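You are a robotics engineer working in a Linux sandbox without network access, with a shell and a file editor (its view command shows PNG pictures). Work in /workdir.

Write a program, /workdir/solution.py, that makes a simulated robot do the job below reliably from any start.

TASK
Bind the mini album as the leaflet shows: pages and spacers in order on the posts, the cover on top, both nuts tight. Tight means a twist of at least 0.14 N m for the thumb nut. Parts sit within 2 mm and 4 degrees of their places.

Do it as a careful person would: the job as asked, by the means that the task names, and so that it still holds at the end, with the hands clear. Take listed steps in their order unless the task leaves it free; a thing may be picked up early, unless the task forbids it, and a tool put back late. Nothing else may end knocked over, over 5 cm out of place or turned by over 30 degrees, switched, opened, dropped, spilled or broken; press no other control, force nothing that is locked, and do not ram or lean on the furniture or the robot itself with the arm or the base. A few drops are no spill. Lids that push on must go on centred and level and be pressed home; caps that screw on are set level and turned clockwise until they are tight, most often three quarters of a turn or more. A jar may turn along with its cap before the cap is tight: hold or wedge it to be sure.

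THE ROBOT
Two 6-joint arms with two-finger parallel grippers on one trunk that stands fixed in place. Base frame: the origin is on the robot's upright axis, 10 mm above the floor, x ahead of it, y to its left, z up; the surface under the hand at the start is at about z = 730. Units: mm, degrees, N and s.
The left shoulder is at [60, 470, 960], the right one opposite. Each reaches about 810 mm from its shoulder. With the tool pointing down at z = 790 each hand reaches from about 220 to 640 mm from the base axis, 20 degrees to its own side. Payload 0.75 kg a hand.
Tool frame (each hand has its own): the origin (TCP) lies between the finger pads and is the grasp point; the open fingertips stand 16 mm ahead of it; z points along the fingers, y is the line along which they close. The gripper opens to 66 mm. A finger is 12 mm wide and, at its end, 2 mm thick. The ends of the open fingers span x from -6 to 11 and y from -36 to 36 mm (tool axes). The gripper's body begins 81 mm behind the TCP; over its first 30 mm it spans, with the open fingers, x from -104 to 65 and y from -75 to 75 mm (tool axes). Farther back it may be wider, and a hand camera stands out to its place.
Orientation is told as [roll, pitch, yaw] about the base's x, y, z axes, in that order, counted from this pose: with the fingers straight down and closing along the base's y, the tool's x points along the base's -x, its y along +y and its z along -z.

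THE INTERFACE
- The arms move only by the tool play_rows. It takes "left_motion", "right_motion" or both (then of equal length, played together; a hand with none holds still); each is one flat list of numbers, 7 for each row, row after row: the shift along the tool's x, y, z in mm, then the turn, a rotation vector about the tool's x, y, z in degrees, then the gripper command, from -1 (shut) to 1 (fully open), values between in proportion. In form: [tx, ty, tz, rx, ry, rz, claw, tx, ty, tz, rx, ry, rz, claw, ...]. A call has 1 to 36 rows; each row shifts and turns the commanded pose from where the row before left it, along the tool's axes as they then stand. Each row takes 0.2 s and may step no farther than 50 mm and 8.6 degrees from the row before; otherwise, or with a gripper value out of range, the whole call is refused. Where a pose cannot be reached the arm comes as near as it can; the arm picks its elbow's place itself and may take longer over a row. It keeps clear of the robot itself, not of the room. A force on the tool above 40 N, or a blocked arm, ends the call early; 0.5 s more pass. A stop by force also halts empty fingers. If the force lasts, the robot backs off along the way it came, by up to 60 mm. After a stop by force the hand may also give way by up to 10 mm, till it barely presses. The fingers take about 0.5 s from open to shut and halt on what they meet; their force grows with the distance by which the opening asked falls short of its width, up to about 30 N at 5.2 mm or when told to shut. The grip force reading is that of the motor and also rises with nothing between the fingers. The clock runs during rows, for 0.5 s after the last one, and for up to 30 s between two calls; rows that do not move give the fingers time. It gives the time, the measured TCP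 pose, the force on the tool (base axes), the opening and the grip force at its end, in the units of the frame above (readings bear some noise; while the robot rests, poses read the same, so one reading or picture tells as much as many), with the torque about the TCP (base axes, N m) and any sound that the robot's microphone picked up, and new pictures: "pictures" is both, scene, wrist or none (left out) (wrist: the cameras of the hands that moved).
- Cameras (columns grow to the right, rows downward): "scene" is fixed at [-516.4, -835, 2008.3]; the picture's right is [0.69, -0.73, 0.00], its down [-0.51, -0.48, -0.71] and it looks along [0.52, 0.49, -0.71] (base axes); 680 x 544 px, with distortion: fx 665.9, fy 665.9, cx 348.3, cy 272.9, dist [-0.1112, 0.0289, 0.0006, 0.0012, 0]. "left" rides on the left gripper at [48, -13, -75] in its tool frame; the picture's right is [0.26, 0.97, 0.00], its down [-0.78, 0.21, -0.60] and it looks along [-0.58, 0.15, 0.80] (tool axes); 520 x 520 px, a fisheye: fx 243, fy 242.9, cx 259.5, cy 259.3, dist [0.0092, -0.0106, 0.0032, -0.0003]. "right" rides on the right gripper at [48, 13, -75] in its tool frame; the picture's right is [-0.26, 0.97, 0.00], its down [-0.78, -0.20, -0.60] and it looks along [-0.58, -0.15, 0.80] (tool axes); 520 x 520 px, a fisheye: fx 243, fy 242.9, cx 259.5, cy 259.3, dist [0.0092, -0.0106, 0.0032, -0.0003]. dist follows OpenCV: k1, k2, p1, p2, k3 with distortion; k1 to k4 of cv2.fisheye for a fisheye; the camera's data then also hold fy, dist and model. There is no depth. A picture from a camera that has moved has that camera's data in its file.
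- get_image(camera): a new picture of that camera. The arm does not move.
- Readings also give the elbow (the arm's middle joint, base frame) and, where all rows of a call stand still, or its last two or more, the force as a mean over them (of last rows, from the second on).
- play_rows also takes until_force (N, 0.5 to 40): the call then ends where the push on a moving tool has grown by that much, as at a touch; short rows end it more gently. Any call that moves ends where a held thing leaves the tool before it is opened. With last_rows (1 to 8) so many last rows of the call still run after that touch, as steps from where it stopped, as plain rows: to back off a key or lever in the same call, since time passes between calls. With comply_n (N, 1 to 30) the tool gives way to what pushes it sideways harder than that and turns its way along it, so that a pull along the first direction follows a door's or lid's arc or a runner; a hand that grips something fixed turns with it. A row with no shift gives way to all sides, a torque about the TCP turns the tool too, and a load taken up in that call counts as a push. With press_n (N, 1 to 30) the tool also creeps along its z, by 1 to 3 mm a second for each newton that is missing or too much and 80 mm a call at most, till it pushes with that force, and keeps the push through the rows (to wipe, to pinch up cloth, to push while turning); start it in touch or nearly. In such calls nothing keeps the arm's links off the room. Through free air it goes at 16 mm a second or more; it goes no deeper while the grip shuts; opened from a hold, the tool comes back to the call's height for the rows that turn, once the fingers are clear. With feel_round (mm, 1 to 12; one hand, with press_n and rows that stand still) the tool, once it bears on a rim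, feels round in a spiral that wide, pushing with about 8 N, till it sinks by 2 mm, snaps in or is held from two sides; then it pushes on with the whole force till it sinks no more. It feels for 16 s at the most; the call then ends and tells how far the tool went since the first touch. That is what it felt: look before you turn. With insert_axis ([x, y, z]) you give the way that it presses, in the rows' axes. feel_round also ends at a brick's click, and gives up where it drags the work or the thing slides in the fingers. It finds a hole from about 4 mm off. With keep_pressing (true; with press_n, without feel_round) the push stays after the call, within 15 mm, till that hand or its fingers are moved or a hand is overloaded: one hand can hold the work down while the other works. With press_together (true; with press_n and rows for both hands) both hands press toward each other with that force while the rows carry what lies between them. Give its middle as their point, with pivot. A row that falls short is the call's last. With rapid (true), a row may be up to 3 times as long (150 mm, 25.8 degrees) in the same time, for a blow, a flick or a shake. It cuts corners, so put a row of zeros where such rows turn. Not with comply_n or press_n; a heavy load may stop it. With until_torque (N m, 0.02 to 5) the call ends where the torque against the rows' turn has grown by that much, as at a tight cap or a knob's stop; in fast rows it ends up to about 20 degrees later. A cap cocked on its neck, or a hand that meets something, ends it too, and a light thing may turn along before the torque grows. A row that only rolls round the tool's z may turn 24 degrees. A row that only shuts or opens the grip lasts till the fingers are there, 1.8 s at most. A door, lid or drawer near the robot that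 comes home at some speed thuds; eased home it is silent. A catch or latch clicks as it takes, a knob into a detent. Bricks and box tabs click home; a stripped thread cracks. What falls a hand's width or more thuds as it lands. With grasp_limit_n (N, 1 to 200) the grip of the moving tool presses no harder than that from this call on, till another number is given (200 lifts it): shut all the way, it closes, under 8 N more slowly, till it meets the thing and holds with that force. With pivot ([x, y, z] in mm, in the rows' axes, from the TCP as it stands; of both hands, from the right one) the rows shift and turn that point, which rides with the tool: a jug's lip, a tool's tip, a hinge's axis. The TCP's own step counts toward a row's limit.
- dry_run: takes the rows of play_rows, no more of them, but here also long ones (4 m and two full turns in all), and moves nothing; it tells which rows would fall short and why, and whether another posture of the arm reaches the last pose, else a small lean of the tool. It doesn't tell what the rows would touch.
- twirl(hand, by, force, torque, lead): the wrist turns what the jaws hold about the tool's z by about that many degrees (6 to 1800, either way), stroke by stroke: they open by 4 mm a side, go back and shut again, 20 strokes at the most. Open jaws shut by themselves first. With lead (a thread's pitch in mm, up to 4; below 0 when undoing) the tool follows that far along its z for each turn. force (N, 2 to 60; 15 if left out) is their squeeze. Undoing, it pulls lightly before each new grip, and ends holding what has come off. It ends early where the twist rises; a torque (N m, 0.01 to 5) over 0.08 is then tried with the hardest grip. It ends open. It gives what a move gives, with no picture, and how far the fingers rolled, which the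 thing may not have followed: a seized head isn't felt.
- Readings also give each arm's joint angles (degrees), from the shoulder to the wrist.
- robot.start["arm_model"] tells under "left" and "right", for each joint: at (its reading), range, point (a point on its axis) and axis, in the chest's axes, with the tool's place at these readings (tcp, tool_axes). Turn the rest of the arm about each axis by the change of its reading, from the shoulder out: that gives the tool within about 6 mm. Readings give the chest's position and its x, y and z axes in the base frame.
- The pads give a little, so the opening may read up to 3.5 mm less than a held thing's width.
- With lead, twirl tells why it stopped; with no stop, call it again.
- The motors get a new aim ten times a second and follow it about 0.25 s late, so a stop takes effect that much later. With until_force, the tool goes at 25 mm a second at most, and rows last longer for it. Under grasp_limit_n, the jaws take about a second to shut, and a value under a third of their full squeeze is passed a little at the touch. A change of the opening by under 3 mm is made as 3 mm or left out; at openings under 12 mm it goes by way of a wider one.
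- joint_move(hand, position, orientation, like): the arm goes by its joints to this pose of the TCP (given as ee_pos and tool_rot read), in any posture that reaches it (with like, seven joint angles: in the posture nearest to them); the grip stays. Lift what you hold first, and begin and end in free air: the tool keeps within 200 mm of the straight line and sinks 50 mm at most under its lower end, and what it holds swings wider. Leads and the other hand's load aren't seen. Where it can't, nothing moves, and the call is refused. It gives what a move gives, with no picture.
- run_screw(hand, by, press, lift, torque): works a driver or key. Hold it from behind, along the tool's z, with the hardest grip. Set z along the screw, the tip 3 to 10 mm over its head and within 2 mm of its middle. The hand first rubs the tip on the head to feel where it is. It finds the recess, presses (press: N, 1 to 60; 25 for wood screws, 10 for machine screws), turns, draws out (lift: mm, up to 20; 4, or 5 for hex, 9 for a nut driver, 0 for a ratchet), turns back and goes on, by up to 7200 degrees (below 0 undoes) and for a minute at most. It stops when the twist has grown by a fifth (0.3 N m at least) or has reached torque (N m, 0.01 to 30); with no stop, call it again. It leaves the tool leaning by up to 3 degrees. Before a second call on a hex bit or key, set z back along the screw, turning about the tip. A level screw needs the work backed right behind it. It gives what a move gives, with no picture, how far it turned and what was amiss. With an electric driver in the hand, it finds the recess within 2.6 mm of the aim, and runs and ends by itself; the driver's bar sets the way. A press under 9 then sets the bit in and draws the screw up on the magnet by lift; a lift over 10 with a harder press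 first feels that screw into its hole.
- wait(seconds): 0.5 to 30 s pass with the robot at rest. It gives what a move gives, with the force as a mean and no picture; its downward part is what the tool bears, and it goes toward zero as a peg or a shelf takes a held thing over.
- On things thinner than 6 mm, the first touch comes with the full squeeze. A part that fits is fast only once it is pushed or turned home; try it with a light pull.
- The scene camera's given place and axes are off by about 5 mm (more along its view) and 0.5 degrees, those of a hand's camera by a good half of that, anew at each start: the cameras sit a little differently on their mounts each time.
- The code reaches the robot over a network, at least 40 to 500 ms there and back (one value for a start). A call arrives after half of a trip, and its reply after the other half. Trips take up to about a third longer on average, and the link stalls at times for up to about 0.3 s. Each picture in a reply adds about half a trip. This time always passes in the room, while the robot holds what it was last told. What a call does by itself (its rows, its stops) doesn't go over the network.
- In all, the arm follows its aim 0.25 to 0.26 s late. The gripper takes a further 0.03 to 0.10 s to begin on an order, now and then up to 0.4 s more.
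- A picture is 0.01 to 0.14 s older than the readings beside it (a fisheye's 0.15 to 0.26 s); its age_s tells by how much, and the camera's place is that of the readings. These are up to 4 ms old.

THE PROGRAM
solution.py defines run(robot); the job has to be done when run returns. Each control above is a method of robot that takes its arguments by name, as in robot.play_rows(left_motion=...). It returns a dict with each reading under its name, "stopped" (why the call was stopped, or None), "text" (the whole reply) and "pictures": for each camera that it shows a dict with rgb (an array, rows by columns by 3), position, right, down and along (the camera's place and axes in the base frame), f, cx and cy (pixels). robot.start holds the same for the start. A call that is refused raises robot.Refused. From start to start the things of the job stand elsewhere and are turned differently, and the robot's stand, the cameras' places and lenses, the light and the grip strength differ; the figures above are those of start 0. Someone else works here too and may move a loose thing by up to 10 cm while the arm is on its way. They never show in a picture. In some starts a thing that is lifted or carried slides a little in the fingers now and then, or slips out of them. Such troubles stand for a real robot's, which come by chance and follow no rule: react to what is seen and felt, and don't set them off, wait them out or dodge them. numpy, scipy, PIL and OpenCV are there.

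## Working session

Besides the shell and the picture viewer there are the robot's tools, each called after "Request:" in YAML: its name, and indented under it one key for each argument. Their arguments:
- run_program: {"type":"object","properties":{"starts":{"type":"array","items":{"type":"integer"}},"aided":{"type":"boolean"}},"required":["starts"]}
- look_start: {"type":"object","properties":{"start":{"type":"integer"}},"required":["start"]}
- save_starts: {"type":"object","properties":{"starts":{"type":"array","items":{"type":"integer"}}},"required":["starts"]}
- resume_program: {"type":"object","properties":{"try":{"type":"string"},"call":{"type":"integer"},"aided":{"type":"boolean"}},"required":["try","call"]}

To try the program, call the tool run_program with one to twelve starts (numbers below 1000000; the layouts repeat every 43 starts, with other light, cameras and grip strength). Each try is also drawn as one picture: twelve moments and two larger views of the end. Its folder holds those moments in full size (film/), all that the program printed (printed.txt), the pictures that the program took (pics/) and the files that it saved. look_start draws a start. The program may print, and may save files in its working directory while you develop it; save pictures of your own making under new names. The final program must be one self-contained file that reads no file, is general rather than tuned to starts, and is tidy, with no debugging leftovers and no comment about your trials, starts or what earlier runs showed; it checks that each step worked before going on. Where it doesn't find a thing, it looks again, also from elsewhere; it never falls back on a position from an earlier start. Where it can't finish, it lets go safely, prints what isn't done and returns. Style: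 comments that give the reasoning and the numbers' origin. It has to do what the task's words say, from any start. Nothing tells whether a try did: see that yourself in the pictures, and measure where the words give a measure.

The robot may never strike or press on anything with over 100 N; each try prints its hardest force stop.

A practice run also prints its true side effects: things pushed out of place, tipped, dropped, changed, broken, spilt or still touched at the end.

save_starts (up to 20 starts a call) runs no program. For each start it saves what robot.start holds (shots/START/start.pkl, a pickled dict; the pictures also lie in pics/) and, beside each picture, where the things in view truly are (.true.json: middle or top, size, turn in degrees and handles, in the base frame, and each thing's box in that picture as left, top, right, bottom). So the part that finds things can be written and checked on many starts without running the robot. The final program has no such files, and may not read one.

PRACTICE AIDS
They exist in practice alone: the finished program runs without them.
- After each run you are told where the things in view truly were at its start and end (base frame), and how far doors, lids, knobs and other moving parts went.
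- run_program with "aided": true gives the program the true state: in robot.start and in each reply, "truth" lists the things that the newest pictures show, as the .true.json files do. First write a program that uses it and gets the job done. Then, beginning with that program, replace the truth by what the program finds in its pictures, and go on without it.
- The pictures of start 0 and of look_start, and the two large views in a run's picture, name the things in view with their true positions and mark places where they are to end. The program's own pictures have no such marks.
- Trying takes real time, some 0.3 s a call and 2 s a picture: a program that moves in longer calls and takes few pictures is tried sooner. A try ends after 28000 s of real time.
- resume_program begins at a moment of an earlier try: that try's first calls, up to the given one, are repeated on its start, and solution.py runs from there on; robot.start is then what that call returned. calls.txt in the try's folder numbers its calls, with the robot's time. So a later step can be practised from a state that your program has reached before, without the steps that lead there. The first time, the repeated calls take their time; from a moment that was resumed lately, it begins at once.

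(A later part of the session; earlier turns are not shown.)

```bash
cd /workdir && cat src/h_bind.py
```

```text
# ---------------------------------------------------------------- binding

# A nut drops 4.7 mm onto its post, then takes six turns of 0.75 mm down to the cover.
STACK_TOP, NUT_ENTRY, PITCH = 21.5, 4.7, 0.75
# The twist reading holds up to 0.04 N m of the wrist's own friction, and 0.14 N m are asked for.
TWIST = 0.26
HOLD = 9.0                         # N on the album; that twist pushes its far end aside with 2 N


class Binder(Handler):
    """The steps of the job."""

    def survey(self):
        views = [self.calibrate(arm) for arm in self.arms]
        for part in self.parts[::-1]:
            self.search(part, views if part.pose[0, 3] < 0 else views[::-1])
        self.search_nuts(views)

    def lay_back_cover(self):
        """Bring the back cover to where both hands can work upright over it, moving nuts out of the way."""
        back, margin = self.back, (20, 24)

        def cost(places):
            stretch = np.max([arm.stretch(places) for arm in self.arms], 0)
            return np.maximum(stretch, 0.8 * EASY_STRETCH + 0.2 * stretch) + np.maximum(-118 - places[..., 1], 0)

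        def best(without):
            places = self.free_places(back.half, margin, without)
            return places[cost(places).argmin()] if len(places) else np.array([0, 1e3, 0])

        for _ in range(6):
            site, ideal = best([back]), best([back] + self.nuts)
            note('site', site, cost(site), ideal, cost(ideal), cost(back.pose[:3, 3]), to_six(back.pose))
            if norm(back.pose[:3, 3] - site) < 12 and tilt_of(back.pose) < 1.5 and abs(yaw_of(back.pose)) < 8:
                back.pose = levelled(back.pose, site[2])
                return
            if cost(site) > max(cost(ideal) + 5, EASY_STRETCH + 10):
                self.make_room(back, ideal)
                continue
            plan = self.plan(back, edge_grasps(back), lambda *_: [(0, pose(*site))])
            if plan:
                self.carry(back, plan)
            else:
                self.relay(back)
        raise Trouble("the back cover does not lie well")

    def work_down(self, arm, depth):
        """Sink the hand by `depth`, dithering wherever it sticks.  Returns whether it got there.

        The arm gives 0.5 N for each mm that it is held back.  At some 8 N a page is levered out of
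        the fingers, so the aim never runs more than 7 mm ahead.
        """
        aim = arm.tip[2, 3]
        goal, sizes = aim - depth, [0.7, 0.9, 1.2, 1.5]
        while arm.tip[2, 3] > goal:
            lower = max(arm.tip[2, 3] - 7, min(goal - 1.5, aim - 2))
            if lower < aim - 1.5:
                arm.sink(aim - lower)
                aim = lower
            elif sizes:
                arm.dither(sizes.pop(0))
            else:
                return False
            note('   down', len(sizes), aim - goal, arm.tip[2, 3] - goal)
        return True

    def thread(self, arm, seat, holes, aside, entry):
        """Get the held thing's holes onto the posts, by more than `entry` mm.

        A layer hides the posts when over them, so they are measured from `aside`.  The holes catch
        from 1 mm off, which is about the arm's scatter; dithering under a light push does the rest.
        """
        def tip(height):
            return self.back.pose @ levelled(seat, POST_TOP + height) @ inv(arm.in_hand)

        def heights():
            return apply(inv(self.back.pose) @ arm.tip @ arm.in_hand, holes)[:, 2] - POST_TOP

        taken = arm.in_hand
        for _ in range(5):
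            arm.travel(pose(*self.back.pose[:3, :3] @ aside) @ tip(24), picture=True)
            if not self.locate_album(self.look(arm)):
                raise Trouble("the album is not where it was")
            arm.move(tip(22), tip(13), step=20, picture=True)
            self.look(arm)
            if arm.held in self.nuts and abs(arm.in_hand - taken)[0, 3] > 1.5:        # then it may be askew, too
                raise Trouble("the nut slid in the fingers")
            arm.move(tip(3), step=5)
            arm.settle(tip(2), 1.5, 2, apply(arm.in_hand, holes), above=4)
            note('  hover', to_six(inv(tip(0) @ arm.in_hand) @ arm.tip @ arm.in_hand))
            self.work_down(arm, heights().mean() + 3.7)
            self.look(arm)
            note(' peck', heights(), to_six(inv(tip(0) @ arm.in_hand) @ arm.held.pose))
            if heights().max() < -entry:
                self.set_album(pose(*(arm.held.pose - self.back.pose @ seat)[:3, 3]) @ self.back.pose)
                return
            arm.move(raised(arm.tip, 10 - heights().min()), step=6)
        raise Trouble(f"the {arm.held.name} did not go onto its place")

    def seat_for(self, part):
        return pose(0, HOLE_Y - part.hole_y, THICK * self.parts.index(part))

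    def on_posts(self, part):
        holes = apply(inv(self.back.pose) @ part.pose, part.holes)
        return norm((holes - self.back.holes)[:, :2], axis=1).max() < 8 and holes[:, 2].max() < POST_TOP - 1

    def add_layer(self, part):
        """Put a layer on the posts and see that it lies flat on the one before.

        Where their thread ends the posts have a ledge, 1.5 mm above the front cover's seat, on
        which a layer may hang.  A picture gives its height to about 0.5 mm.
        """
        seat = self.seat_for(part)
        if not self.on_posts(part):
            self.bring_layer(part, seat)
        for allowed in (0.9, 1.0, 1.1, 1.3, 2.2):
            miss = inv(self.back.pose @ seat) @ part.pose
            note('LAYER', part.name, to_six(miss))
            if not self.on_posts(part) or miss[2, 3] < -2:
                break
            self.set_album(part.pose @ inv(seat))
            if apply(miss, part.holes)[:, 2].max() < allowed and miss[2, 3] < allowed + 0.5:
                self.seats[part] = seat
                self.set_album(self.back.pose)
                return
            self.press_layer(part, seat)
        raise Trouble(f"the {part.name} does not sit on the posts")

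    def bring_layer(self, part, seat):
        for _ in range(5):
            ways = (0,) if part.hole_y else (0, 180)            # a spacer fits both ways round
            goals = [(0, self.back.pose @ levelled(seat, POST_TOP + 8) @ rot_z(way)) for way in ways]
            plan = self.plan(part, edge_grasps(part), lambda *_: goals)
            if plan:
                break
            self.relay(part)
        else:
            raise Trouble(f"the {part.name} is out of reach")
        arm, grasp, goal = plan
        self.pick(arm, part, grasp)
        if goal is not goals[0][1]:
            arm.in_hand = arm.in_hand @ rot_z(180)
        self.thread(arm, seat, part.holes, (-30 * arm.side, 20 + part.width, 0), 2.0)
        lowest = np.vstack([apply(part.pose, part.bodies[0]), apply(arm.tip, hand_points(arm.gap))])[:, 2].min()
        self.work_down(arm, lowest - (self.back.pose @ seat)[2, 3] - 1.5)
        self.set_album(arm.tip @ arm.in_hand @ inv(seat))
        note('  low', to_six(inv(self.back.pose @ seat) @ arm.tip @ arm.in_hand))
        self.release(arm, 7 if part.width < 20 else 10)         # beside a spacer, a photo is in the way
        self.measure_layer(arm, part, seat)

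    def measure_layer(self, arm, part, seat):
        """Find how a layer lies that has just been let go."""
        part.pose, view = self.back.pose @ seat, self.look(arm)
        fit = Fit(view, view.mat @ part.pose, part.shape, (3, 3, 3, 3, 3, 3))
        if fit.share > 0.75:
            part.pose = inv(view.mat) @ fit.seen
        else:
            self.search(part, [view])

    def press_layer(self, part, seat):
        """Push a layer that hangs on the posts down, with the shut fingertips between its holes."""
        spot = apply(part.pose, (0, part.hole_y, THICK))
        arm = min(self.arms, key=lambda a: a.stretch(spot))
        tip = pose(*spot) @ rot_z(yaw_of(self.back.pose) + 90 - 90 * arm.side) @ pose(-PAD_X)
        arm.other.park()
        arm.grip(0, 0)
        arm.travel(raised(tip, 25), picture=True)
        self.look(arm)
        arm.move(raised(tip, 3), step=6)
        self.work_down(arm, arm.tip[2, 3] - (self.back.pose @ seat)[2, 3] - THICK - 0.8)
        arm.move(raised(arm.tip, 20), step=10)
        self.release(arm, 60)
        self.measure_layer(arm, part, seat)

    # ---- the nuts

    def nut_on(self, arm):
        """The nut on the post at this arm's end, if there is one."""
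        return next((nut for nut in self.nuts_on if self.seats[nut][0, 3] * arm.side < 0), None)

    def fetch_nut(self, arm):
        """Get a nut upright into this hand; leave the other hand the one that is nearer to it."""
        loose = [nut for nut in self.nuts if nut not in self.seats]
        if not loose:
            raise Trouble("a nut was not found")
        nut = min(loose, key=lambda n: arm.stretch(n.middle) - arm.other.stretch(n.middle))
        for _ in range(7):
            self.examine(nut)
            plan = tilt_of(nut.pose) < 1 and self.plan(nut, turning_grasps(), lambda *_: [(0, nut.pose)], [arm])
            if plan:
                self.pick(arm, nut, plan[1])
                return nut
            self.shift(nut, self.handy_places(arm, [nut]))
        raise Trouble("a nut could not be stood upright within reach")

    def add_nut(self, arm):
        """Put a nut on the post at this arm's end and screw it tight while the other hand holds the album."""
        other, nut = arm.other, self.nut_on(arm)
        if nut and nut.tight:
            return
        if not nut:
            nut = self.fetch_nut(arm)
            seat = (pose(-HOLE_X * arm.side, HOLE_Y, POST_TOP - NUT_ENTRY)
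                    @ rot_z(90 - 90 * arm.side + yaw_of(arm.in_hand)))
            self.thread(arm, seat, [(0, 0, 0)], (0, 0, 0), 3.3)
            self.seats[nut], arm.held = seat, None
            arm.sink(-4)                                       # takes the push off
        else:
            arm.other.park()
            arm.grip(NUT_WIDTH + 16, 0)
            arm.travel(pose(*nut.middle + UP * 30) @ rot_z(arm.bearing(nut.middle)))
        self.steady(other, nut)
        self.screw(arm, nut)
        self.release(arm)
        other.move(raised(other.tip, 35), step=12)
        other.park()

    def steady(self, arm, nut):
        """Press on the album's end, leaning out of the circle that the other hand sweeps."""
        spot, relief = self.back.pose @ pose(-66 * arm.side, -7, STACK_TOP), self.relief()

        def cost(tip):
            clearance = norm((apply(tip, hand_points(0)) - nut.middle)[hand_points(0)[:, 2] > 90, :2], axis=1).min()
            return self.effort(arm, raised(tip, 2), 0, relief) + 3 * max(0, 135 - clearance) + tilt_of(tip) / 2

        tip = min((spot @ rot_z(90 - (90 - turn) * arm.side) @ rot_y(-lean) @ pose(7.8)
                   for turn in range(-45, 31, 5) for lean in (42, 45, 48, 51)), key=cost)
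        note('steady', cost(tip), to_six(tip))
        arm.grip(0, 0)
        arm.travel(pose(*-60 * unit(tip[:2, 0]), 70) @ tip, raised(tip, 25), picture=True)
        self.look(arm)
        arm.move(raised(tip, 3), step=8)
        arm.sink(arm.tip[2, 3] - tip[2, 3] + 1)
        arm.press(HOLD / 2)
        arm.press(HOLD)
        note('  pressed', to_six(inv(tip) @ arm.tip), arm.reply[arm.hand + '_ft_force'])
        if arm.tip[2, 3] < tip[2, 3] - 5:
            raise Trouble("the album was not under the hand that should hold it")

    def regrasp(self, arm, nut, rolled, offset):
        """Open, turn the hand back to `rolled`, centre it on the nut by a picture, and shut."""
        arm.grip(NUT_WIDTH + 15, 0)
        arm.roll(rolled - arm.rolled, wait=2, picture=True)
        for _ in range(3):
            self.set_album(self.back.pose)
            view = self.look(arm)
            leeway, post = 9 if self.locate_album(view) else 15, nut.middle      # beside the post it is 12 mm off
            if not self.locate(view, nut) or norm(nut.middle - post) > leeway:
                raise Trouble("the nut is not on its post")
            self.set_album(pose(*nut.middle - post) @ self.back.pose)
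            holder = apply(inv(self.back.pose) @ arm.other.tip, (-7.8, 0, 0))
            note('  holder', holder, yaw_of(self.back.pose))
            if (abs(holder[:2]) > self.back.half - 1).any():
                raise Trouble("the album slid from under the hand that holds it")
            tip = pose(*nut.pose[:3, 3]) @ rot_z(yaw_of(arm.tip)) @ pose(offset, 0, 4)
            high, floor = arm.tip[2, 3] - tip[2, 3], self.back.pose[2, 3] + STACK_TOP + 1.5
            if high > 19:
                arm.move(raised(tip, 15), step=8, picture=True)
                continue
            if arm.tip[2, 3] < floor + 0.7:                     # fingertips on the cover would drag the album round
                arm.move(raised(tip, 6), raised(tip, 1), step=4)
            elif high > 3:
                arm.move(tip, step=4)
            note('  regrasp', to_six(inv(tip) @ arm.tip))
            arm.settle(tip, 1.3, 3, above=3)
            note('         ', to_six(inv(tip) @ arm.tip))
            if apart(arm.tip, tip) < 2 and arm.tip[2, 3] > floor:
                break
        self.close(arm, nut, NUT_WIDTH)

    def screw(self, arm, nut):
        """Run a nut down in strokes of 290 degrees till the twist rises, then tighten it."""
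        seat, shakes = self.seats[nut], [1.0, 1.3, 1.6]
        for _ in range(16):
            if arm.claw > -1:
                self.regrasp(arm, nut, -145, 1.0)
            self.stroke(arm, nut, 145, until_torque=0.1)
            if arm.reply["stopped"] or arm.twist > 0.12:
                arm.other.press(HOLD)                          # a stop takes the other hand's push off
                if seat[2, 3] > STACK_TOP + 0.6 and shakes:    # too early: shake the cover off the post's ledge
                    self.regrasp(arm, nut, 30, 1.0)
                    self.stroke(arm, nut, -145)
                    arm.other.dither(shakes.pop(0))
                    continue
                if self.tighten(arm, nut):
                    seat[2, 3], nut.tight = STACK_TOP, True
                    return
            arm.grip(NUT_WIDTH + 15, 0)
        raise Trouble("a nut does not get tight")

    def stroke(self, arm, nut, to, **options):
        """Turn the hand with the nut, and reckon how far down that takes it."""
        seat, start = self.seats[nut], arm.rolled
        arm.roll(to - start, **options)
        seat[2, 3] = max(STACK_TOP, seat[2, 3] - PITCH * (arm.rolled - start) / 360)
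        note(' stroke', arm.rolled - start, seat[2, 3], arm.twist, arm.gap)

    def tighten(self, arm, nut):
        """Turn a seated nut on in small steps, held in the middle of the pads.  Returns whether it is tight."""
        for wanted in TWIST - np.array([0, 0, 0.03, 0.05]):    # a weak grip slips before it gives the full twist
            self.regrasp(arm, nut, -60, -PAD_X)
            twists = [0, 0]
            while len(twists) < 12 and arm.gap > NUT_WIDTH - 2.8:      # any narrower, it is leaving the pads
                arm.roll(5)
                twists.append(arm.twist)
                if np.median(twists[-3:]) >= wanted:
                    note('   twist', twists[2:], arm.gap, 'ok')
                    return True
            note('   twist', twists[2:], arm.gap)
            if np.median(twists[-5:]) < 0.08:                  # not seated yet
                break
        return False
```

```bash
cd /workdir && cat src/c_vision.py
```

```text
# ---------------------------------------------------------------- pictures and edge fitting

# One finger's outline as the hand camera sees it, in the tip frame (see Arm) with its pad at y = 0,
# and two boxes' worth of points that cover the finger and its knuckle.
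FINGER_OUTLINE = np.array([[-16.3, 20.8, 42.7], [-7.8, 0.5, -1.3], [1.8, 0, 0.2], [23.3, 5.8, 59.7]])
FINGER_BODY = (np.vstack([FINGER_OUTLINE, [[-16.3, 2, 42.7], [23.3, 45, 59.7]]]),
               np.array([[x, y, z] for x, z in ((-20, 42), (-29, 45), (-33, 60), (-25, 85), (30, 62))
                         for y in (4, 28)]))


class View:
    """A hand camera's picture.  `hand` and `mat` take the tip and mat frames to the camera's."""

    def __init__(self, picture, gap, hand):
        self.lens = picture
        self.rgb = picture["rgb"].astype(np.float32)
        self.soft = cv2.GaussianBlur(self.rgb, (0, 0), 0.7)
        self.gap, self.hand, self.mat = gap, hand, None
        self.clear = np.zeros(self.rgb.shape[:2], np.uint8)       # where the room can be seen
        cv2.circle(self.clear, (int(picture["cx"]), int(picture["cy"])), 256, 1, -1)
        self.clear[430:] = 0
        for sign in (1, -1):
            for body in FINGER_BODY:
                self.hide(apply(hand, (body + [0, gap / 2, 0]) * [1, sign, 1]))

    def hide(self, body):
        """Mark what lies behind a convex body (its corners in the camera's frame) as not in view."""
        share = np.linspace(0, 1, 7)[:, None, None, None]
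        points = self.project(body[:, None] * share + body[None] * (1 - share))
        cv2.fillConvexPoly(self.clear, cv2.convexHull(points.reshape(-1, 2).astype(np.int32)), 0)

    def masked(self, seen, bodies):
        """A copy of the view in which these bodies, given in the frame `seen`, are hidden as well."""
        view = copy(self)
        view.clear = self.clear.copy()
        for body in bodies:
            view.hide(apply(seen, body))
        return view

    def project(self, points):
        lens, k = self.lens, self.lens["dist"]
        r = np.hypot(points[..., 0], points[..., 1]) + 1e-9
        t = np.arctan2(r, points[..., 2])
        t2 = np.minimum(t * t, 2.5)
        d = t * (1 + t2 * (k[0] + t2 * (k[1] + t2 * (k[2] + t2 * k[3])))) / r
        return np.stack([lens["cx"] + lens["f"] * d * points[..., 0],
                         lens["cy"] + lens["fy"] * d * points[..., 1]], -1)

    def shows(self, pixels):
        ij = np.clip(np.rint(pixels).astype(int), 0, len(self.clear) - 1)
        return self.clear[ij[..., 1], ij[..., 0]] > 0


def sample(image, pixels, mode=cv2.INTER_LINEAR):
    return cv2.remap(image, pixels.astype(np.float32), None, mode, borderMode=cv2.BORDER_REPLICATE)


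def log_colour(rgb):
    """Logarithms of a colour with some grey mixed in, which calms its darkest channel."""
    rgb = np.asarray(rgb, np.float32)
    return np.log(rgb + rgb @ np.full((3, 1), 0.1, np.float32) + 4)


def likeness(rgb, colour):
    """0..1: how well pixels match a colour.

    Exposure scales a colour, shade deepens it, gloss makes it paler, and the cameras' casts are
    about 0.05 in these units.  A channel at the top of its range may truly be higher.
    """
    own, third = log_colour(colour), np.full((3, 1), 1 / 3, np.float32)
    d, full = log_colour(rgb) - own, rgb > 243
    d = np.where(full, np.maximum(d, np.where(full, d.max(-1)[..., None], d).min(-1)[..., None]), d)
    light, hue = d @ third, own - own @ third
    more = np.clip(((d * hue) @ third) / ((hue * hue) @ third), -0.3, np.maximum(0.7, -1.3 * light))
    miss = (np.square(d - light - more * hue) @ third) * 3
    return (np.exp(-miss / 0.12 ** 2) * np.clip(np.minimum(light + 1.8, 2.4 - 3 * light) / 0.5, 0, 1))[..., 0]


class Trace:
    """A shape's visible points in a view, and how each moves across its edge with the pose."""

    def __init__(self, view, seen, shape, pivot, masked=True):
        points = apply(seen, shape[:, XYZ])
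        pixels = view.project(points)
        keep = view.shows(pixels) if masked else np.ones(len(shape), bool)
        points, self.pixels, self.shape, self.view = points[keep], pixels[keep], shape[keep], view
        along = view.project(points + 0.1 * self.shape[:, ALONG] @ seen[:3, :3].T) - self.pixels
        self.weight = np.minimum(norm(along, axis=1) * 10, 1)     # far points crowd together
        self.along = unit(along)
        self.normal = np.c_[-self.along[:, 1], self.along[:, 0]]
        shift = np.stack([((view.project(points + 0.1 * seen[:3, k]) - self.pixels)
                           * self.normal).sum(1) * 10 for k in range(3)], 1)
        line = self.shape[:, KIND] == LINE                        # and far lines are too thin to show
        self.weight[line] *= np.minimum(norm(shift[line, :2], axis=1) / 1.2, 1) ** 2
        self.slope = np.c_[shift, np.radians(np.cross(self.shape[:, XYZ] - pivot, shift))]
        self.wall = np.maximum(-shift[:, 2] * self.shape[:, WALL], 0)      # its height in pixels

    def across(self, steps):
        return self.pixels[:, None] + self.normal[:, None] * steps[None, :, None]

    def profiles(self, reach):
        """Colours across each edge in quarter pixels, from reach + 2 inside to as far outside."""
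        steps = np.arange(-reach - 2, reach + 2.01, 0.25)
        rows = [sample(self.view.rgb, self.across(steps) + self.along[:, None] * k, cv2.INTER_CUBIC)
                for k in (-1.5, 0, 1.5)]
        return steps[8:-8], np.maximum(np.mean(rows, 0), 0)


def nudged(seen, step, pivot):
    return seen @ pose(*pivot) @ from_six(step) @ pose(*-pivot)


def peaks(strength, steps, k=None):
    """Each row's highest point: its index, its place between the samples, and its height."""
    k = strength.argmax(1) if k is None else k
    inner = (k > 0) & (k < len(steps) - 1)
    k, i = np.clip(k, 1, len(steps) - 2), np.arange(len(k))
    a, b, c = strength[i, k - 1], strength[i, k], strength[i, k + 1]
    between = np.clip(0.125 * (a - c) / np.minimum(a - 2 * b + c, -1e-6), -0.2, 0.2)
    return k, steps[k] + between, b * inner


def best_shift(score, slope, spread):
    """The pose change that puts most points on high scores (a cross-entropy search)."""
    random, reach = np.random.default_rng(0), score.shape[1] // 2
    mean, cov, rows = np.zeros(6), np.diag(np.square(spread) + 1e-9), np.arange(len(score))
    for turn in range(9):
        tries = random.multivariate_normal(mean, cov, 1200 if turn < 2 else 300)
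        offsets = tries @ slope.T
        blurred = gaussian_filter1d(score, max(0.7, np.median(offsets.std(0)) / 4), 1, mode="constant")
        blurred[:, [0, -1]] = 0
        total = blurred[rows, np.clip(np.rint(offsets).astype(int) + reach, 0, 2 * reach)].sum(1)
        best = tries[np.argsort(-total)[:35]]
        mean, cov = best.mean(0), np.cov(best.T) * 1.3
    return mean


def rough_fit(view, seen, shape, spread, pivot=np.zeros(3), reach=40):
    """Bring a shape to within a pixel or two from as far off as `reach` pixels."""
    trace = Trace(view, seen, shape, pivot)
    if len(trace.pixels) < 12:
        return seen
    rgb = sample(view.soft, trace.across(np.arange(-reach - 2, reach + 3)))
    like, log = likeness(rgb, trace.shape[:, None, RGB]), log_colour(rgb)
    contrast = np.tanh(norm(log[:, 3:-1] - log[:, 1:-3], axis=-1) / 0.3) ** 2
    score = like[:, :-4] * (1 - 0.7 * like[:, 4:] * (trace.shape[:, [KIND]] == VIVID)) * contrast
    grey, line = log.mean(-1), trace.shape[:, KIND] == LINE
    ridge = np.clip((grey[:, 2:-2] - np.maximum(grey[:, :-4], grey[:, 4:])) / 0.04, 0, 1)
    score[line] = (ridge * like[:, :-4] * like[:, 4:])[line]
    return nudged(seen, best_shift(score * trace.weight[:, None], trace.slope, spread), pivot)


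def find_edges(trace, reach):
    """How many pixels outside its expected place each edge point lies, and whether it is there."""
    steps, rgb = trace.profiles(reach)
    grey, line, i = rgb.mean(-1), trace.shape[:, KIND] == LINE, np.arange(len(rgb))
    strength = norm(rgb[:, 11:-5] - rgb[:, 5:-11], axis=-1)
    strength[line] = (grey[:, 8:-8] - (grey[:, 2:-14] + grey[:, 14:-2]) / 2)[line]
    k, offset, height = peaks(gaussian_filter1d(strength, 1, axis=1, mode="nearest"), steps)
    inside, outside = (likeness(rgb[i, j], trace.shape[:, RGB]) > 0.15 for j in (k, k + 16))
    ridge = outside & (height > 1.5) & (abs(grey[i, k] - grey[i, k + 16]) < 2 * height + 2)
    return offset, (inside | (trace.shape[:, KIND] == SHINY)) & np.where(line, ridge, height > 10)


class Fit:
    """A shape's pose in a view to a fraction of a pixel, from a guess that is a few pixels off.

    seen: the pose; share: how much of what should be in view was found; cov: the pose's
    covariance (mm and degrees, about the pivot).  `spread` is how far the guess is trusted.
    """

    def __init__(self, view, seen, shape, spread, pivot=np.zeros(3), reaches=(4, 2.5, 2)):
        self.seen, self.share, self.least, self.count = seen, 0.0, 0.0, 0.0
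        self.cov = np.diag(np.square(spread) + 1e-9)
        trust, total = np.diag(1 / (np.r_[spread, 0.3] ** 2 + 1e-9)), np.zeros(7)
        for reach in reaches:
            trace = Trace(view, self.seen, shape, pivot)
            if len(trace.pixels) < 12:
                return
            offset, there = find_edges(trace, reach)
            # The seventh unknown: bright things look a little larger than they are.
            slope = np.c_[trace.slope, trace.shape[:, KIND] != LINE]
            sure = there * trace.weight * np.where(trace.wall > 0.3, 0.25, 1) / 0.4 ** 2
            step = np.zeros(7)
            for leeway in reach / np.array([2, 3, 4, 4]):
                miss = offset - slope @ step
                foot = np.where(miss > trace.wall / 2, trace.wall, 0)   # a wall's top or its foot
                foot = np.where(trace.wall < 1.5, trace.wall / 3, foot)
                weight = sure / (1 + ((miss - foot) / leeway) ** 2) ** 2
                normal = slope.T @ (slope * weight[:, None]) + trust
                step = np.linalg.solve(normal, slope.T @ (weight * (offset - foot)) - trust @ total)
            total[:6] += step[:6]
            self.seen = nudged(self.seen, step[:6], pivot)
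        self.trace, self.miss = trace, offset - slope @ step
        self.found = there & (self.miss > -0.7) & (self.miss < 0.7 + trace.wall)
        self.count = trace.weight @ self.found
        self.share, self.cov = self.count / trace.weight.sum(), inv(normal)[:6, :6]
        ways = trace.weight * trace.shape[:, ALONG][:, :2].T ** 2
        self.least = ((ways @ self.found + 0.5) / (ways.sum(1) + 1)).min()


def fit_fingers(view, hand):
    """Where the camera sits on the hand, from the black fingers' outline; None if that is unclear."""
    shape = []
    for sign in (1, -1):
        rim = (FINGER_OUTLINE + [0, view.gap / 2, 0]) * [1, sign, 1]
        for a, b, span in zip(rim, rim[1:], ((0.25, 0.93, 16), (0.3, 0.75, 5), (0.08, 0.7, 16))):
            shape += [np.r_[a + s * (b - a), sign * unit(b - a), np.zeros(5)] for s in np.linspace(*span)]
    shape, spread = np.array(shape), np.array([3, 3, 3.5, 0.25, 0.25, 0.25, 0.2])
    total = np.zeros(7)
    for reach in (24, 4, 2, 2):
        trace = Trace(view, hand @ from_six(total[:6]), shape, np.zeros(3), masked=False)
        steps, rgb = trace.profiles(reach)
        grey = rgb.mean(-1)
        rise = gaussian_filter1d(grey[:, 11:-5] - grey[:, 5:-11], 1, axis=1)
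        if reach > 4:
            score = np.clip(rise / 20, 0, 1) * np.clip((75 - grey[:, :-16]) / 30, 0, 1)
            total[:6] = best_shift(score[:, ::4], trace.slope, spread[:6] * [1, 1, 1, 0, 0, 0])
            continue
        k, offset, height = peaks(rise, steps)
        there = (height > 8) & (grey[np.arange(len(k)), k] < 75)
        slope, step = np.c_[trace.slope, np.ones(len(k))], np.zeros(7)
        offset = offset - total[6]
        for leeway in reach / np.array([2, 3, 5, 5]):
            weight = there / (1 + ((offset - slope @ step) / leeway) ** 2) ** 2 / 0.3 ** 2
            step = np.linalg.solve(slope.T @ (slope * weight[:, None]) + np.diag(spread ** -2),
                                   slope.T @ (weight * offset) - total / spread ** 2)
        total += step
    clear = np.mean(there & (abs(offset - slope @ step) < 0.5)) > 0.7
    return total[:6] if clear else None


def flat_view(view, seen, xs, ys, z):
    """The view laid flat onto a level plane: its colours, and where they are in view."""
    x, y = np.meshgrid(xs, ys)
    pixels = view.project(apply(seen, np.stack([x, y, 0 * x + z], -1)))
    return sample(view.soft, pixels), view.shows(pixels)


def turned(image, angle):
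    middle = (np.array(image.shape[1::-1]) - 1) / 2
    return cv2.warpAffine(image, cv2.getRotationMatrix2D(tuple(middle), -angle, 1), image.shape[1::-1])


def best_places(maps, layouts, yaws, count, spacing):
    """Where turned layouts match their maps best: (score, column, row, yaw), `spacing` cells apart."""
    scores = np.array([sum(cv2.filter2D(image.astype(np.float32), -1, turned(layout.astype(np.float32), yaw),
                                        borderType=cv2.BORDER_CONSTANT)
                           for image, layout in zip(maps, layouts)) for yaw in yaws])
    top, places = scores.max(0), []
    for _ in range(count):
        _, score, _, (i, j) = cv2.minMaxLoc(top)
        places.append((score, i, j, yaws[scores[:, j, i].argmax()]))
        cv2.circle(top, (i, j), spacing, -1e9, -1)
    return places


def find_mat(view, base):
    """The mat's fit in a view, with no guess but the table's height (base: base frame to camera)."""
    cell, height = 8.0, 748.0
    xs, ys = np.arange(-100, 1000, cell), np.arange(-700, 700, cell)
    rgb, shown = flat_view(view, base, xs, ys, height)
    place = np.stack(np.meshgrid(*[np.arange(-47, 48) * cell] * 2), -1)

    def patch(middle, half, margin):
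        out = (abs(place - middle) - half).max(-1)
        return (out < 0) * 1.5 - (out < margin) * 0.5

    layout = {"mat": 0.15 * patch((0, 0), MAT_HALF, 40)}
    for part in kit_parts():
        mark = patch(part.slot[:2, 3], part.half, 25)
        layout["mat"][mark > 0] = -0.15
        if part.tab is not None:
            layout[part.colour] = mark
    maps = [likeness(rgb, COLOUR[colour]) * shown for colour in layout]
    bare = MAT_SHAPE[(MAT_SHAPE[:, KIND] != LINE) | (abs(MAT_SHAPE[:, 0]) < 115) | (MAT_SHAPE[:, 1] < -75)]
    fits = []
    for count, shape in ((4, KIT_SHAPE[::2]), (1, MAT_RIMS)):      # with the kit in its slots, or without
        for _, i, j, yaw in best_places(maps[:count], list(layout.values()), range(-150, -29, 6), 2, 5):
            seen = base @ pose(xs[i], ys[j], height) @ rot_z(yaw)
            for spread, reach in (((12, 12, 20, 4, 4, 4), 45), ((6, 6, 8, 1.5, 1.5, 1.5), 20)):
                seen = rough_fit(view, seen, shape, spread, reach=reach)
            seen = Fit(view, seen, shape, (20, 20, 20, 5, 5, 5)).seen
            fits.append(Fit(view, seen, bare, (5, 5, 5, 1, 1, 1), reaches=(2.5, 2)))
    return max(fits, key=lambda fit: fit.share * fit.count)


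def fit_part(view, part, guess, spread):
    """A part's fit from a guess of its pose in the camera's frame and how far off that may be."""
    shape = part.shape
    if part.name == "back cover":
        shape = np.vstack([shape, post_outlines(inv(guess)[:3, 3], THICK)])
    leeway = np.maximum(spread, (3, 3, 0.2, 0.1, 0.1, 2))
    fit = Fit(view, guess, shape, leeway)
    if fit.least < 0.75:
        fit = max(fit, Fit(view, rough_fit(view, guess, part.shape, spread), shape, leeway),
                  key=lambda f: f.count * f.least)
    return fit


def find_part(view, part, others, heights):
    """The best fit of a part anywhere on or beside the mat, but not where the `others` lie."""
    cell = 3.0
    xs, ys = np.arange(-420, 420, cell), np.arange(-230, 240, cell)
    rgb, shown = flat_view(view, view.mat, xs, ys, np.mean(heights) + THICK)
    colour, middle, half = part.mark
    out = (abs(np.stack(np.meshgrid(*[np.arange(-33, 34) * cell] * 2), -1)) - half).max(-1)
    on_mat = (abs(xs) < MAT_HALF[0]) & (abs(ys[:, None]) < MAT_HALF[1])
    like = likeness(rgb, COLOUR[colour]) * shown * np.where(on_mat, 1, 0.3)      # the table passes for cream or brown
    for other in others:
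        cover = (apply(other.pose, other.bodies[0])[:, :2] - [xs[0], ys[0]]) / cell
        if other.colour == colour:
            cv2.fillConvexPoly(like, cv2.convexHull(np.rint(cover).astype(np.int32)), 0)
    fits = []
    for _, i, j, yaw in best_places([like], [(out < 0) * 1.7 - (out < 10) * 0.7], range(0, 180, 5), 4, 12):
        yaws = sorted((yaw, yaw + 180), key=lambda a: abs(wrap(a - yaw_of(part.pose))))
        for z in heights:
            for yaw in yaws if part.hole_y else yaws[:1]:            # a spacer looks the same both ways round
                guess = view.mat @ pose(xs[i], ys[j], z) @ rot_z(yaw) @ pose(0, -middle)
                fits.append(fit_part(view, part, guess, (5, 5, 2, 2, 1, 3)))
    return max(fits, key=lambda fit: fit.count * fit.share * fit.least)


def held_part(view, part, guess):
    """A held part's pose in the tip frame.  It may have slid along the pads or swung between them."""
    for spread in ((1.5, 1, 1.5, 2, 3, 1), (8, 1, 4, 3, 12, 1)):
        fit = fit_part(view, part, view.hand @ guess, spread)
        note('  held', fit.share, fit.least, to_six(inv(view.hand @ guess) @ fit.seen))
        if fit.share > 0.55 and fit.least > 0.4:
            return inv(view.hand) @ fit.seen
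    raise Trouble(f"the {part.name} is not seen in the fingers")
```

```bash
cd /workdir && cat src/d_nut.py; cat dev/sim.py dev/js.py dev/sub.py; cat t.sh; ls runs | tail -12
```

```text
# ---------------------------------------------------------------- seeing the nuts

def brassy(rgb, blue=0.4):
    r, g, b = np.moveaxis(rgb, -1, 0)
    return (b < blue * g - 2) & (r > 0.85 * g) & (r < 1.75 * g) & (g > 22)


def warm(rgb):
    return (rgb[..., 0] > 0.95 * rgb[..., 1]) & (rgb[..., 2] < 0.85 * rgb[..., 1])


def behind(view, points, z):
    """Where the lines of sight through points meet the level z."""
    eye = inv(view.mat)[:3, 3]
    return eye + (points - eye) * (eye[2] - z) / np.maximum(eye[2] - points[..., 2:], 1)


class Patch:
    """The surroundings of a nut in one view, as rays from its middle.

    Brass mirrors what is round it, so its edges are unreliable.  Instead each pixel votes on
    whether it is nut, and a pose scores the votes that its silhouette encloses.
    """

    ANGLES = np.radians(np.arange(0, 360, 10))
    RAYS = np.c_[np.cos(ANGLES), np.sin(ANGLES)]
    RADII = np.arange(0.125, 22, 0.25)

    def __init__(self, view, seen, middle):
        self.middle, self.eye = np.array(middle, float), inv(seen)[:3, 3]
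        self.sight = unit(self.middle - self.eye)
        self.plane = np.linalg.svd(self.sight[None])[2][1:]
        self.view, self.seen = view, seen
        points = self.middle + self.RAYS[:, None] * self.RADII[:, None] @ self.plane
        pixels = self.pixels(points)
        rgb, shown = sample(view.soft, pixels), view.shows(pixels)
        log = log_colour(rgb)
        log -= 0.8 * log.mean(-1, keepdims=True)                  # shade counts less than hue
        # Under glare the top has the table's colour, so the table is no excuse over the mat.
        on_mat = (abs(behind(view, apply(inv(view.mat) @ seen, points), 0)[..., :2]) < MAT_HALF - 1.5).all(-1)
        ring = shown & ~brassy(rgb) & np.isin(self.RADII, self.RADII[68::6])
        unlike = (norm(log[:, :, None] - log[ring], axis=-1) + (on_mat[..., None] & ~on_mat[ring])).min(-1, initial=1)
        glare = warm(rgb) & (rgb[..., 0] > 180) & (rgb[..., 1] > 145)
        votes = np.clip(unlike / np.where(glare, 0.1, 0.25) - 1, brassy(rgb, 0.15) * 1.6 - 1,
                        (glare | brassy(rgb)) * 1.2 - 0.2)
        self.enclosed = np.cumsum(votes * shown * self.RADII, 1) * 0.25 / (18 * NUT_R ** 2)
        self.shown, self.light = shown[:, :48].mean(), np.log(view.soft[..., 0] + 10)

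    def pixels(self, points):
        return self.view.project(apply(self.seen, points))

    def support(self, centres, axes, radius):
        """How far discs reach along each ray."""
        scale = norm(self.middle - self.eye) / ((centres - self.eye) @ self.sight)
        rays = self.RAYS @ self.plane
        return scale[:, None] * ((centres - self.middle) @ rays.T
                                 + radius * np.sqrt(np.maximum(1 - (axes @ rays.T) ** 2, 0)))

    def score(self, middles, axes):
        """For each pose of a nut: about 1 for its silhouette, and up to 0.5 for the end in view."""
        reach = np.max([self.support(middles + axes * (z - NUT_TOP / 2), axes, r) for z, r in NUT_PROFILE], 0)
        radius = np.min([np.roll(reach, k, 1) / np.cos(np.radians(10 * k)) for k in range(-5, 6)], 0)
        rows = np.broadcast_to(np.arange(36.0), radius.shape)
        votes = map_coordinates(self.enclosed, [rows, radius * 4 - 1], order=1, mode="nearest").sum(1)
        # The top is an even disc with a sharp rim; the collar has a dark hole in its middle.
        facing = axes @ self.sight
        first = unit(np.cross(axes, self.sight + 1e-6))
        ring = self.RAYS[::2] @ np.stack([first, np.cross(axes, first)], 1)
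        end = (middles - np.sign(facing)[:, None] * axes * NUT_TOP / 2)[:, None]
        hole, collar, inner, outer = (sample(self.light, self.pixels(end + r * ring)) for r in (1.2, 4.6, 7.8, 9.8))
        top = np.tanh(abs(inner - outer) / 0.2).mean(1) - np.tanh(np.c_[hole, collar, inner].std(1) / 0.3)
        bottom = np.tanh((np.sort(collar, 1)[:, 3] - hole.mean(1) - 0.1) / 0.4)
        return votes + np.minimum(abs(facing), 0.5) * np.where(facing > 0, bottom, top)

    def stripes(self, middles, axes):
        """For each pose: up to 1 if the side is in view and its flats shine evenly along the axis."""
        first, a = unit(np.cross(axes, self.sight + 1e-6)), np.radians(np.arange(-60, 61, 10))
        arc = NUT_WIDTH / 2 * np.c_[np.sin(a), np.cos(a)] @ np.stack([first, np.cross(axes, first)], 1)
        light = np.dstack([sample(self.light, self.pixels((middles + z * axes)[:, None] + arc)) for z in (-2, 1, 4)])
        return (1 - (axes @ self.sight) ** 2) * (1 - 2 * light.std(2).mean(1) / (light.std((1, 2)) + 0.02))


def climb(score, mean, spread, rounds=10):
    """The highest place of a function of many rows at once (a cross-entropy search)."""
    random, cov = np.random.default_rng(0), np.diag(np.square(spread) + 1e-12)
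    for _ in range(rounds):
        tries = random.multivariate_normal(mean, cov, 250)
        best = tries[np.argsort(-score(tries))[:30]]
        mean, cov = best.mean(0), np.cov(best.T) * 1.4
    return mean, score(mean[None])[0]


def fit_nut(views, middle):
    """A loose nut's middle, its axis (from collar to top) and the fit's score, from several views."""
    def score(rows):
        poses = rows[:, :3], unit(rows[:, 3:])
        return np.mean([p.score(*poses) + 0.22 * p.stripes(*poses) for p in patches], 0)

    for spread in (4, 2):
        patches = [Patch(view, view.mat, middle) for view in views]
        middle = climb(score, np.r_[middle, UP], [spread] * 3 + [0.5] * 3, 5)[0][:3]
    patches = [Patch(view, view.mat, middle) for view in views]
    row, value = max((climb(score, np.r_[middle, axis], [1, 1, 2, 0.3, 0.3, 0.3])
                      for axis in np.vstack([np.eye(3), -np.eye(3)])), key=lambda fit: fit[1])
    return row[:3], unit(row[3:]), value


def shift_nut(view, seen, guess):
    """A nut's pose and its score in one view.  That shows no depth, so the nut keeps its z."""
    middle = expected = apply(guess, UP * NUT_TOP / 2)

    def score(rows):
        unlikely = 0.03 * np.tanh(norm(rows - expected, axis=1) / 6)
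        return patch.score(rows, np.tile(guess[:3, 2], (len(rows), 1))) - unlikely

    for spread in (3, 1):
        patch = Patch(view, seen, middle)
        middle, value = climb(score, middle, (spread, spread, 0), 7)
    note('  nut', value, middle, middle - expected)
    return pose(*middle - expected) @ guess, value


def held_nut(view, guess):
    """A held nut's pose in the tip frame.  The pads centre it, but it may have slid along them."""
    in_hand, score = shift_nut(view, view.hand, pose(y=-apply(guess, UP * NUT_TOP / 2)[1]) @ guess)
    return in_hand if score > 0.6 else guess                     # it may mirror the black fingers


def nut_spots(view, ground, wooden):
    """What may be loose nuts in a view, as (middle, score).

    ground: a map of heights; wooden: the bodies in view that are as warm in colour as glare on brass.
    """
    rgb, shown = flat_view(view, view.mat, GRID[0, :, 0], GRID[:, 0, 1], NUT_TOP / 2)
    bare = (abs(behind(view, np.dstack([GRID, 0 * ground + NUT_TOP / 2]), 0)[..., :2]) < MAT_HALF - 3).all(-1)
    bare &= ~footprints([behind(view, body, NUT_TOP / 2) for body in wooden], 6)
    mask = (brassy(rgb) | warm(rgb) & bare) & (widened(np.uint8(~shown), 2) == 0)
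    reach = norm(np.mgrid[-9:10, -9:10], axis=0) * CELL
    disc, ring = reach < 9, (reach > 14) & (reach < 19)
    spots, mask = [], mask & (ground < 25) & (abs(GRID[..., 0]) < 420)
    for strength, i, j, _ in best_places([mask], [disc / disc.sum() - ring / ring.sum()], [0], 5, 11):
        if strength < 0.2:
            break
        middle = behind(view, np.r_[GRID[j, i], NUT_TOP / 2], ground[j, i] + NUT_TOP / 2)
        for spread in (4, 2):
            patch = Patch(view, view.mat, middle)
            row, value = climb(lambda rows: patch.score(rows[:, :3], unit(rows[:, 3:])),
                               np.r_[middle, UP], [spread, spread, 0, 0.4, 0.4, 0.4], 5)
            middle = row[:3]
        note('  spot', middle, strength, value, norm(apply(view.mat, middle)))
        if value > 0.2:
            spots.append((middle, value))
    return spots
"""Kinematic dry run with perfect perception."""
import sys,pickle,glob,time,json,os,traceback
LOG=[]
def note(*a): LOG.append(" ".join(f"{x:.2f}" if isinstance(x,(float,np.floating)) else str(x) for x in a))
exec(''.join(open(f).read() for f in sorted(glob.glob('/workdir/src/[a-y]*.py'))))
np.set_printoptions(suppress=True,precision=1,linewidth=200)
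def truths(s):
    T={}
    for c in ['scene','left','right']:
        for t in json.load(open(f'/workdir/shots/{s}/pics/000_{c}.true.json'))['things']: T[(t['name'],tuple(t['centre']))]=t
    b=[t for t in T.values() if t['name']=='album project board'][0]
    return pose(*b['centre'][:2],b['foot_top_z'][1]-8)@rot_z(b['yaw']),list(T.values())
class V: placed=True
class R:
    class Refused(Exception): pass
W={}
def play(self,rows,picture=False,**o):
    self.parked=False;W['calls']+=1
    self.reply=dict(stopped=None,**{self.hand+'_ft_torque':[0,0,.3 if abs(rows[-1][5])==5 or W['turn']>2100 else 0] if rows else [0]*3,self.hand+'_ft_force':0})
    if rows and o.get('until_torque'): W['turn']+=sum(r[5] for r in rows)
    self.q=self.asked.copy(); 
    if self.claw>-1: self.gap=(self.claw+1)*33
    elif not W.get('in'+self.hand): self.gap=0
    if self.claw>-1: W['in'+self.hand]=False
_send=Arm.send
def send(self,aims,still=0,picture=False,**o):
    job=W['job'];q0=self.q.copy()
    if len(aims):
        rel=job.relief([self.held]+W.get('target',[])+[n for n in job.nuts if n in job.seats and norm((n.middle-self.tip[:3,3])[:2])<12]);worst=(99,None);near=999;wh=99
        other=job.arms[self.side>0];op=apply(other.tip,hand_points(round(other.gap)))
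        gap=round(self.gap if self.claw==-1 else (self.claw+1)*33)
        for q in aims:
            self.q=np.array(q);t=self.tip
            h=headroom(rel,t,gap)
            if self.held:
                b=self.held.bodies[0];P=np.array([[x,y,z] for x in np.linspace(b[:,0].min(),b[:,0].max(),25) for y in np.linspace(b[:,1].min(),b[:,1].max(),7) for z in (0,b[:,2].max())])*(1 if self.held in job.parts else [.6,.6,1])
                P=apply(t@self.in_hand,P);hh=(P[:,2]-height_at(rel,P))
                st=[f.name for f in traceback.extract_stack()]
                if 'work_down' not in st: wh=min(wh,hh.min())
            if h<worst[0]: worst=(h,t[:3,3])
            near=min(near,norm(apply(t,hand_points(gap))[:,None]-op,axis=-1).min())
            lim=min((q-LOWEST).min(),(HIGHEST-q).min())
        if worst[0]<-3.5 or wh<-2 or near<25: W['warn'].append(f"{self.hand} {'>'.join(f.name for f in traceback.extract_stack()[-7:-2])} hand {worst[0]:.0f} {worst[1]} held {wh:.0f} other {near:.0f}")
    self.q=q0;_send(self,aims,still,picture,**o)
_sink=Arm.sink
def sink(self,d,**o):
    if sys._getframe(1).f_code.co_name=='steady': d-=1
    _sink(self,d,**o)
Arm.sink=sink;Arm.press=lambda *a:None
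Arm.play=play;Arm.send=send
Arm.friction=lambda s,q:(np.zeros(6),np.zeros(6))
def calibrate(s,arm):
    arm.mat=W['mat'];arm.other.park();arm.move(arm.from_base(pose(380,150*arm.side,960)@rot_z(-90*arm.side)));return V
def look(s,arm):
    W['pics']+=1
    if arm.held: arm.held.pose=arm.tip@arm.in_hand
    return V
def search(s,part,views=()):
    if not views: assert list(s.close_views(part.pose[:3,3],100,[-20])) or W['warn'].append('no close view '+part.name) or 1
def search_nuts(s,*a): s.nuts=W['nuts']
def examine(s,nut):
    n=len(list(s.close_views(nut.middle,50,(45,-60,-10))))
    if n<3: W['warn'].append(f'examine {n} views')
    if n<2: raise Trouble('few views')
_put=Handler.put
def put(s,arm,place):
    t=arm.held;W['target']=[t];_put(s,arm,place);W['target']=[]
    if t in s.nuts:
        m,a=t.middle,t.pose[:3,2];tilt=tilt_of(t.pose)
        a=UP if tilt<22 else -UP if tilt>140 else unit(a*[1,1,0]) if tilt>62 else unit(a*[1,1,0])*np.sin(np.radians(43))+UP*np.cos(np.radians(43))
        m[2]=height_at(s.relief([t]),m)+nut_height(np.degrees(np.arccos(a[2])));t.set(m,a)
        W['steps'].append(f'->{tilt:.0f}')
_pick=Handler.pick
def pick(s,arm,thing,grasp):
    t=thing.pose@grasp.tip
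    W['steps'].append(f"{thing.name[:3]}:{arm.hand[0]}{tilt_of(t):.0f}"+('T' if grasp.width==40 else ''))
    W['target']=[thing];_pick(s,arm,thing,grasp);W['target']=[];W['turn']=0
def close(s,arm,thing,width,**o): W['in'+arm.hand]=True;arm.claw=-1;arm.gap=width-1
def measure_layer(s,arm,part,seat): part.pose=s.back.pose@seat
def locate_album(s,view,anywhere=False): s.set_album(s.back.pose);return True
Bench.calibrate,Bench.look,Bench.search,Bench.search_nuts,Bench.examine,Bench.locate,Bench.locate_album=calibrate,look,search,search_nuts,examine,lambda *a:True,locate_album
Handler.put,Handler.pick,Handler.close,Binder.measure_layer=put,pick,close,measure_layer
def sim(s,jitter=None):
    mat,T=truths(s);R.start=pickle.load(open(f'/workdir/shots/{s}/start.pkl','rb'))
    rnd=np.random.default_rng(jitter or s);job=Job(R);nuts=[]
    for t in T:
        p=apply(inv(mat),t['centre'])
        if t['name']=='thumb nut':
            n=Nut(p);out=np.degrees(np.arctan2(p[1],0)) if abs(p[1])>150 and t['tilt']<60 else rnd.uniform(0,360)
            p[2]=p[2] if t['tilt']%180>3 else height_at(job.relief(job.parts),p)+7 if job.arms[0].__dict__.update(mat=mat) or job.arms[1].__dict__.update(mat=mat) or 1 else 0
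            n.set(p,(rot_z(out)@rot_y(t['tilt']))[:3,2]);nuts.append(n)
        if t['name']=='album back cover': job.back.pose=pose(*p[:2],8*(p[2]>20))@rot_z(t['yaw']-yaw_of(mat))
    if jitter: mat=pose(*rnd.normal(0,[12,25]),0)@mat@rot_z(rnd.normal(0,4))
    W.clear();W.update(mat=mat,job=job,nuts=nuts,calls=0,pics=0,warn=[],steps=[],turn=0);LOG.clear()
    for a in job.arms: a.mat=mat
    t=time.time()
    try: job.survey();job.work();job.let_go();[a.park() for a in job.arms];res='ok'
    except Trouble as e: res=f'FAIL {e} '+'>'.join(f.name for f in traceback.extract_tb(e.__traceback__)[2:])
    return f"{s:2d} {res} {' '.join(W['steps'])} c{W['calls']} p{W['pics']} {time.time()-t:.0f}s"+''.join('\n      '+w for w in W['warn'][:6])
if __name__=='__main__':
    S=[int(a) for a in sys.argv[1:] if a.isdigit()] or range(30)
    if len(S)==1:
        print(sim(S[0]))
        if 'v' in sys.argv: print('\n'.join(l for l in LOG if not l.startswith('   ')))
    else:
        from multiprocessing import Pool
        for r in Pool(2).imap(sim,S): print(r,flush=True)
from show import *
import lib
lib.note=lambda *a:None
def job_at(run,call):
    L=load(run);S=L['snaps'];k=max(c for c in S if c<=call)
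    class R: start=dict([c for c in L['calls'][:k] if c[0]=='play_rows'][-1][2],pictures={})
    s=Job(R);d=pickle.loads(S[k]);s.nuts=[Nut(np.zeros(3)) for _ in d['things'][7:]];things=s.parts+s.nuts
    for t,x in zip(things,d['things']): t.__dict__.update(x)
    for a,x in zip(s.arms,d['arms']): a.__dict__.update(x);a.held=None if a.held is None else things[a.held]
    s.seats={things[k]:v for k,v in d['seats'].items()}
    return s
def sub(f,a,b):
    f='/workdir/src/'+f
    s=open(f).read(); assert s.count(a)==1,(f,a,s.count(a)); open(f,'w').write(s.replace(a,b))
#!/bin/bash
# key lines of the latest runs
cd /workdir; n=$(ls runs | tail -1 | cut -d_ -f1); for d in runs/${1:-${n}_*}; do echo "== $d"; grep -E "${2:-TROUBLE|Error|twist|pressed|!! .*force}" $d/notes.txt | cut -c1-200; done
037_start4
037_start5
037_start6
038_start11
038_start4
038_start5
038_start6
039_start0
039_start11
039_start22
039_start5
040_start5
```

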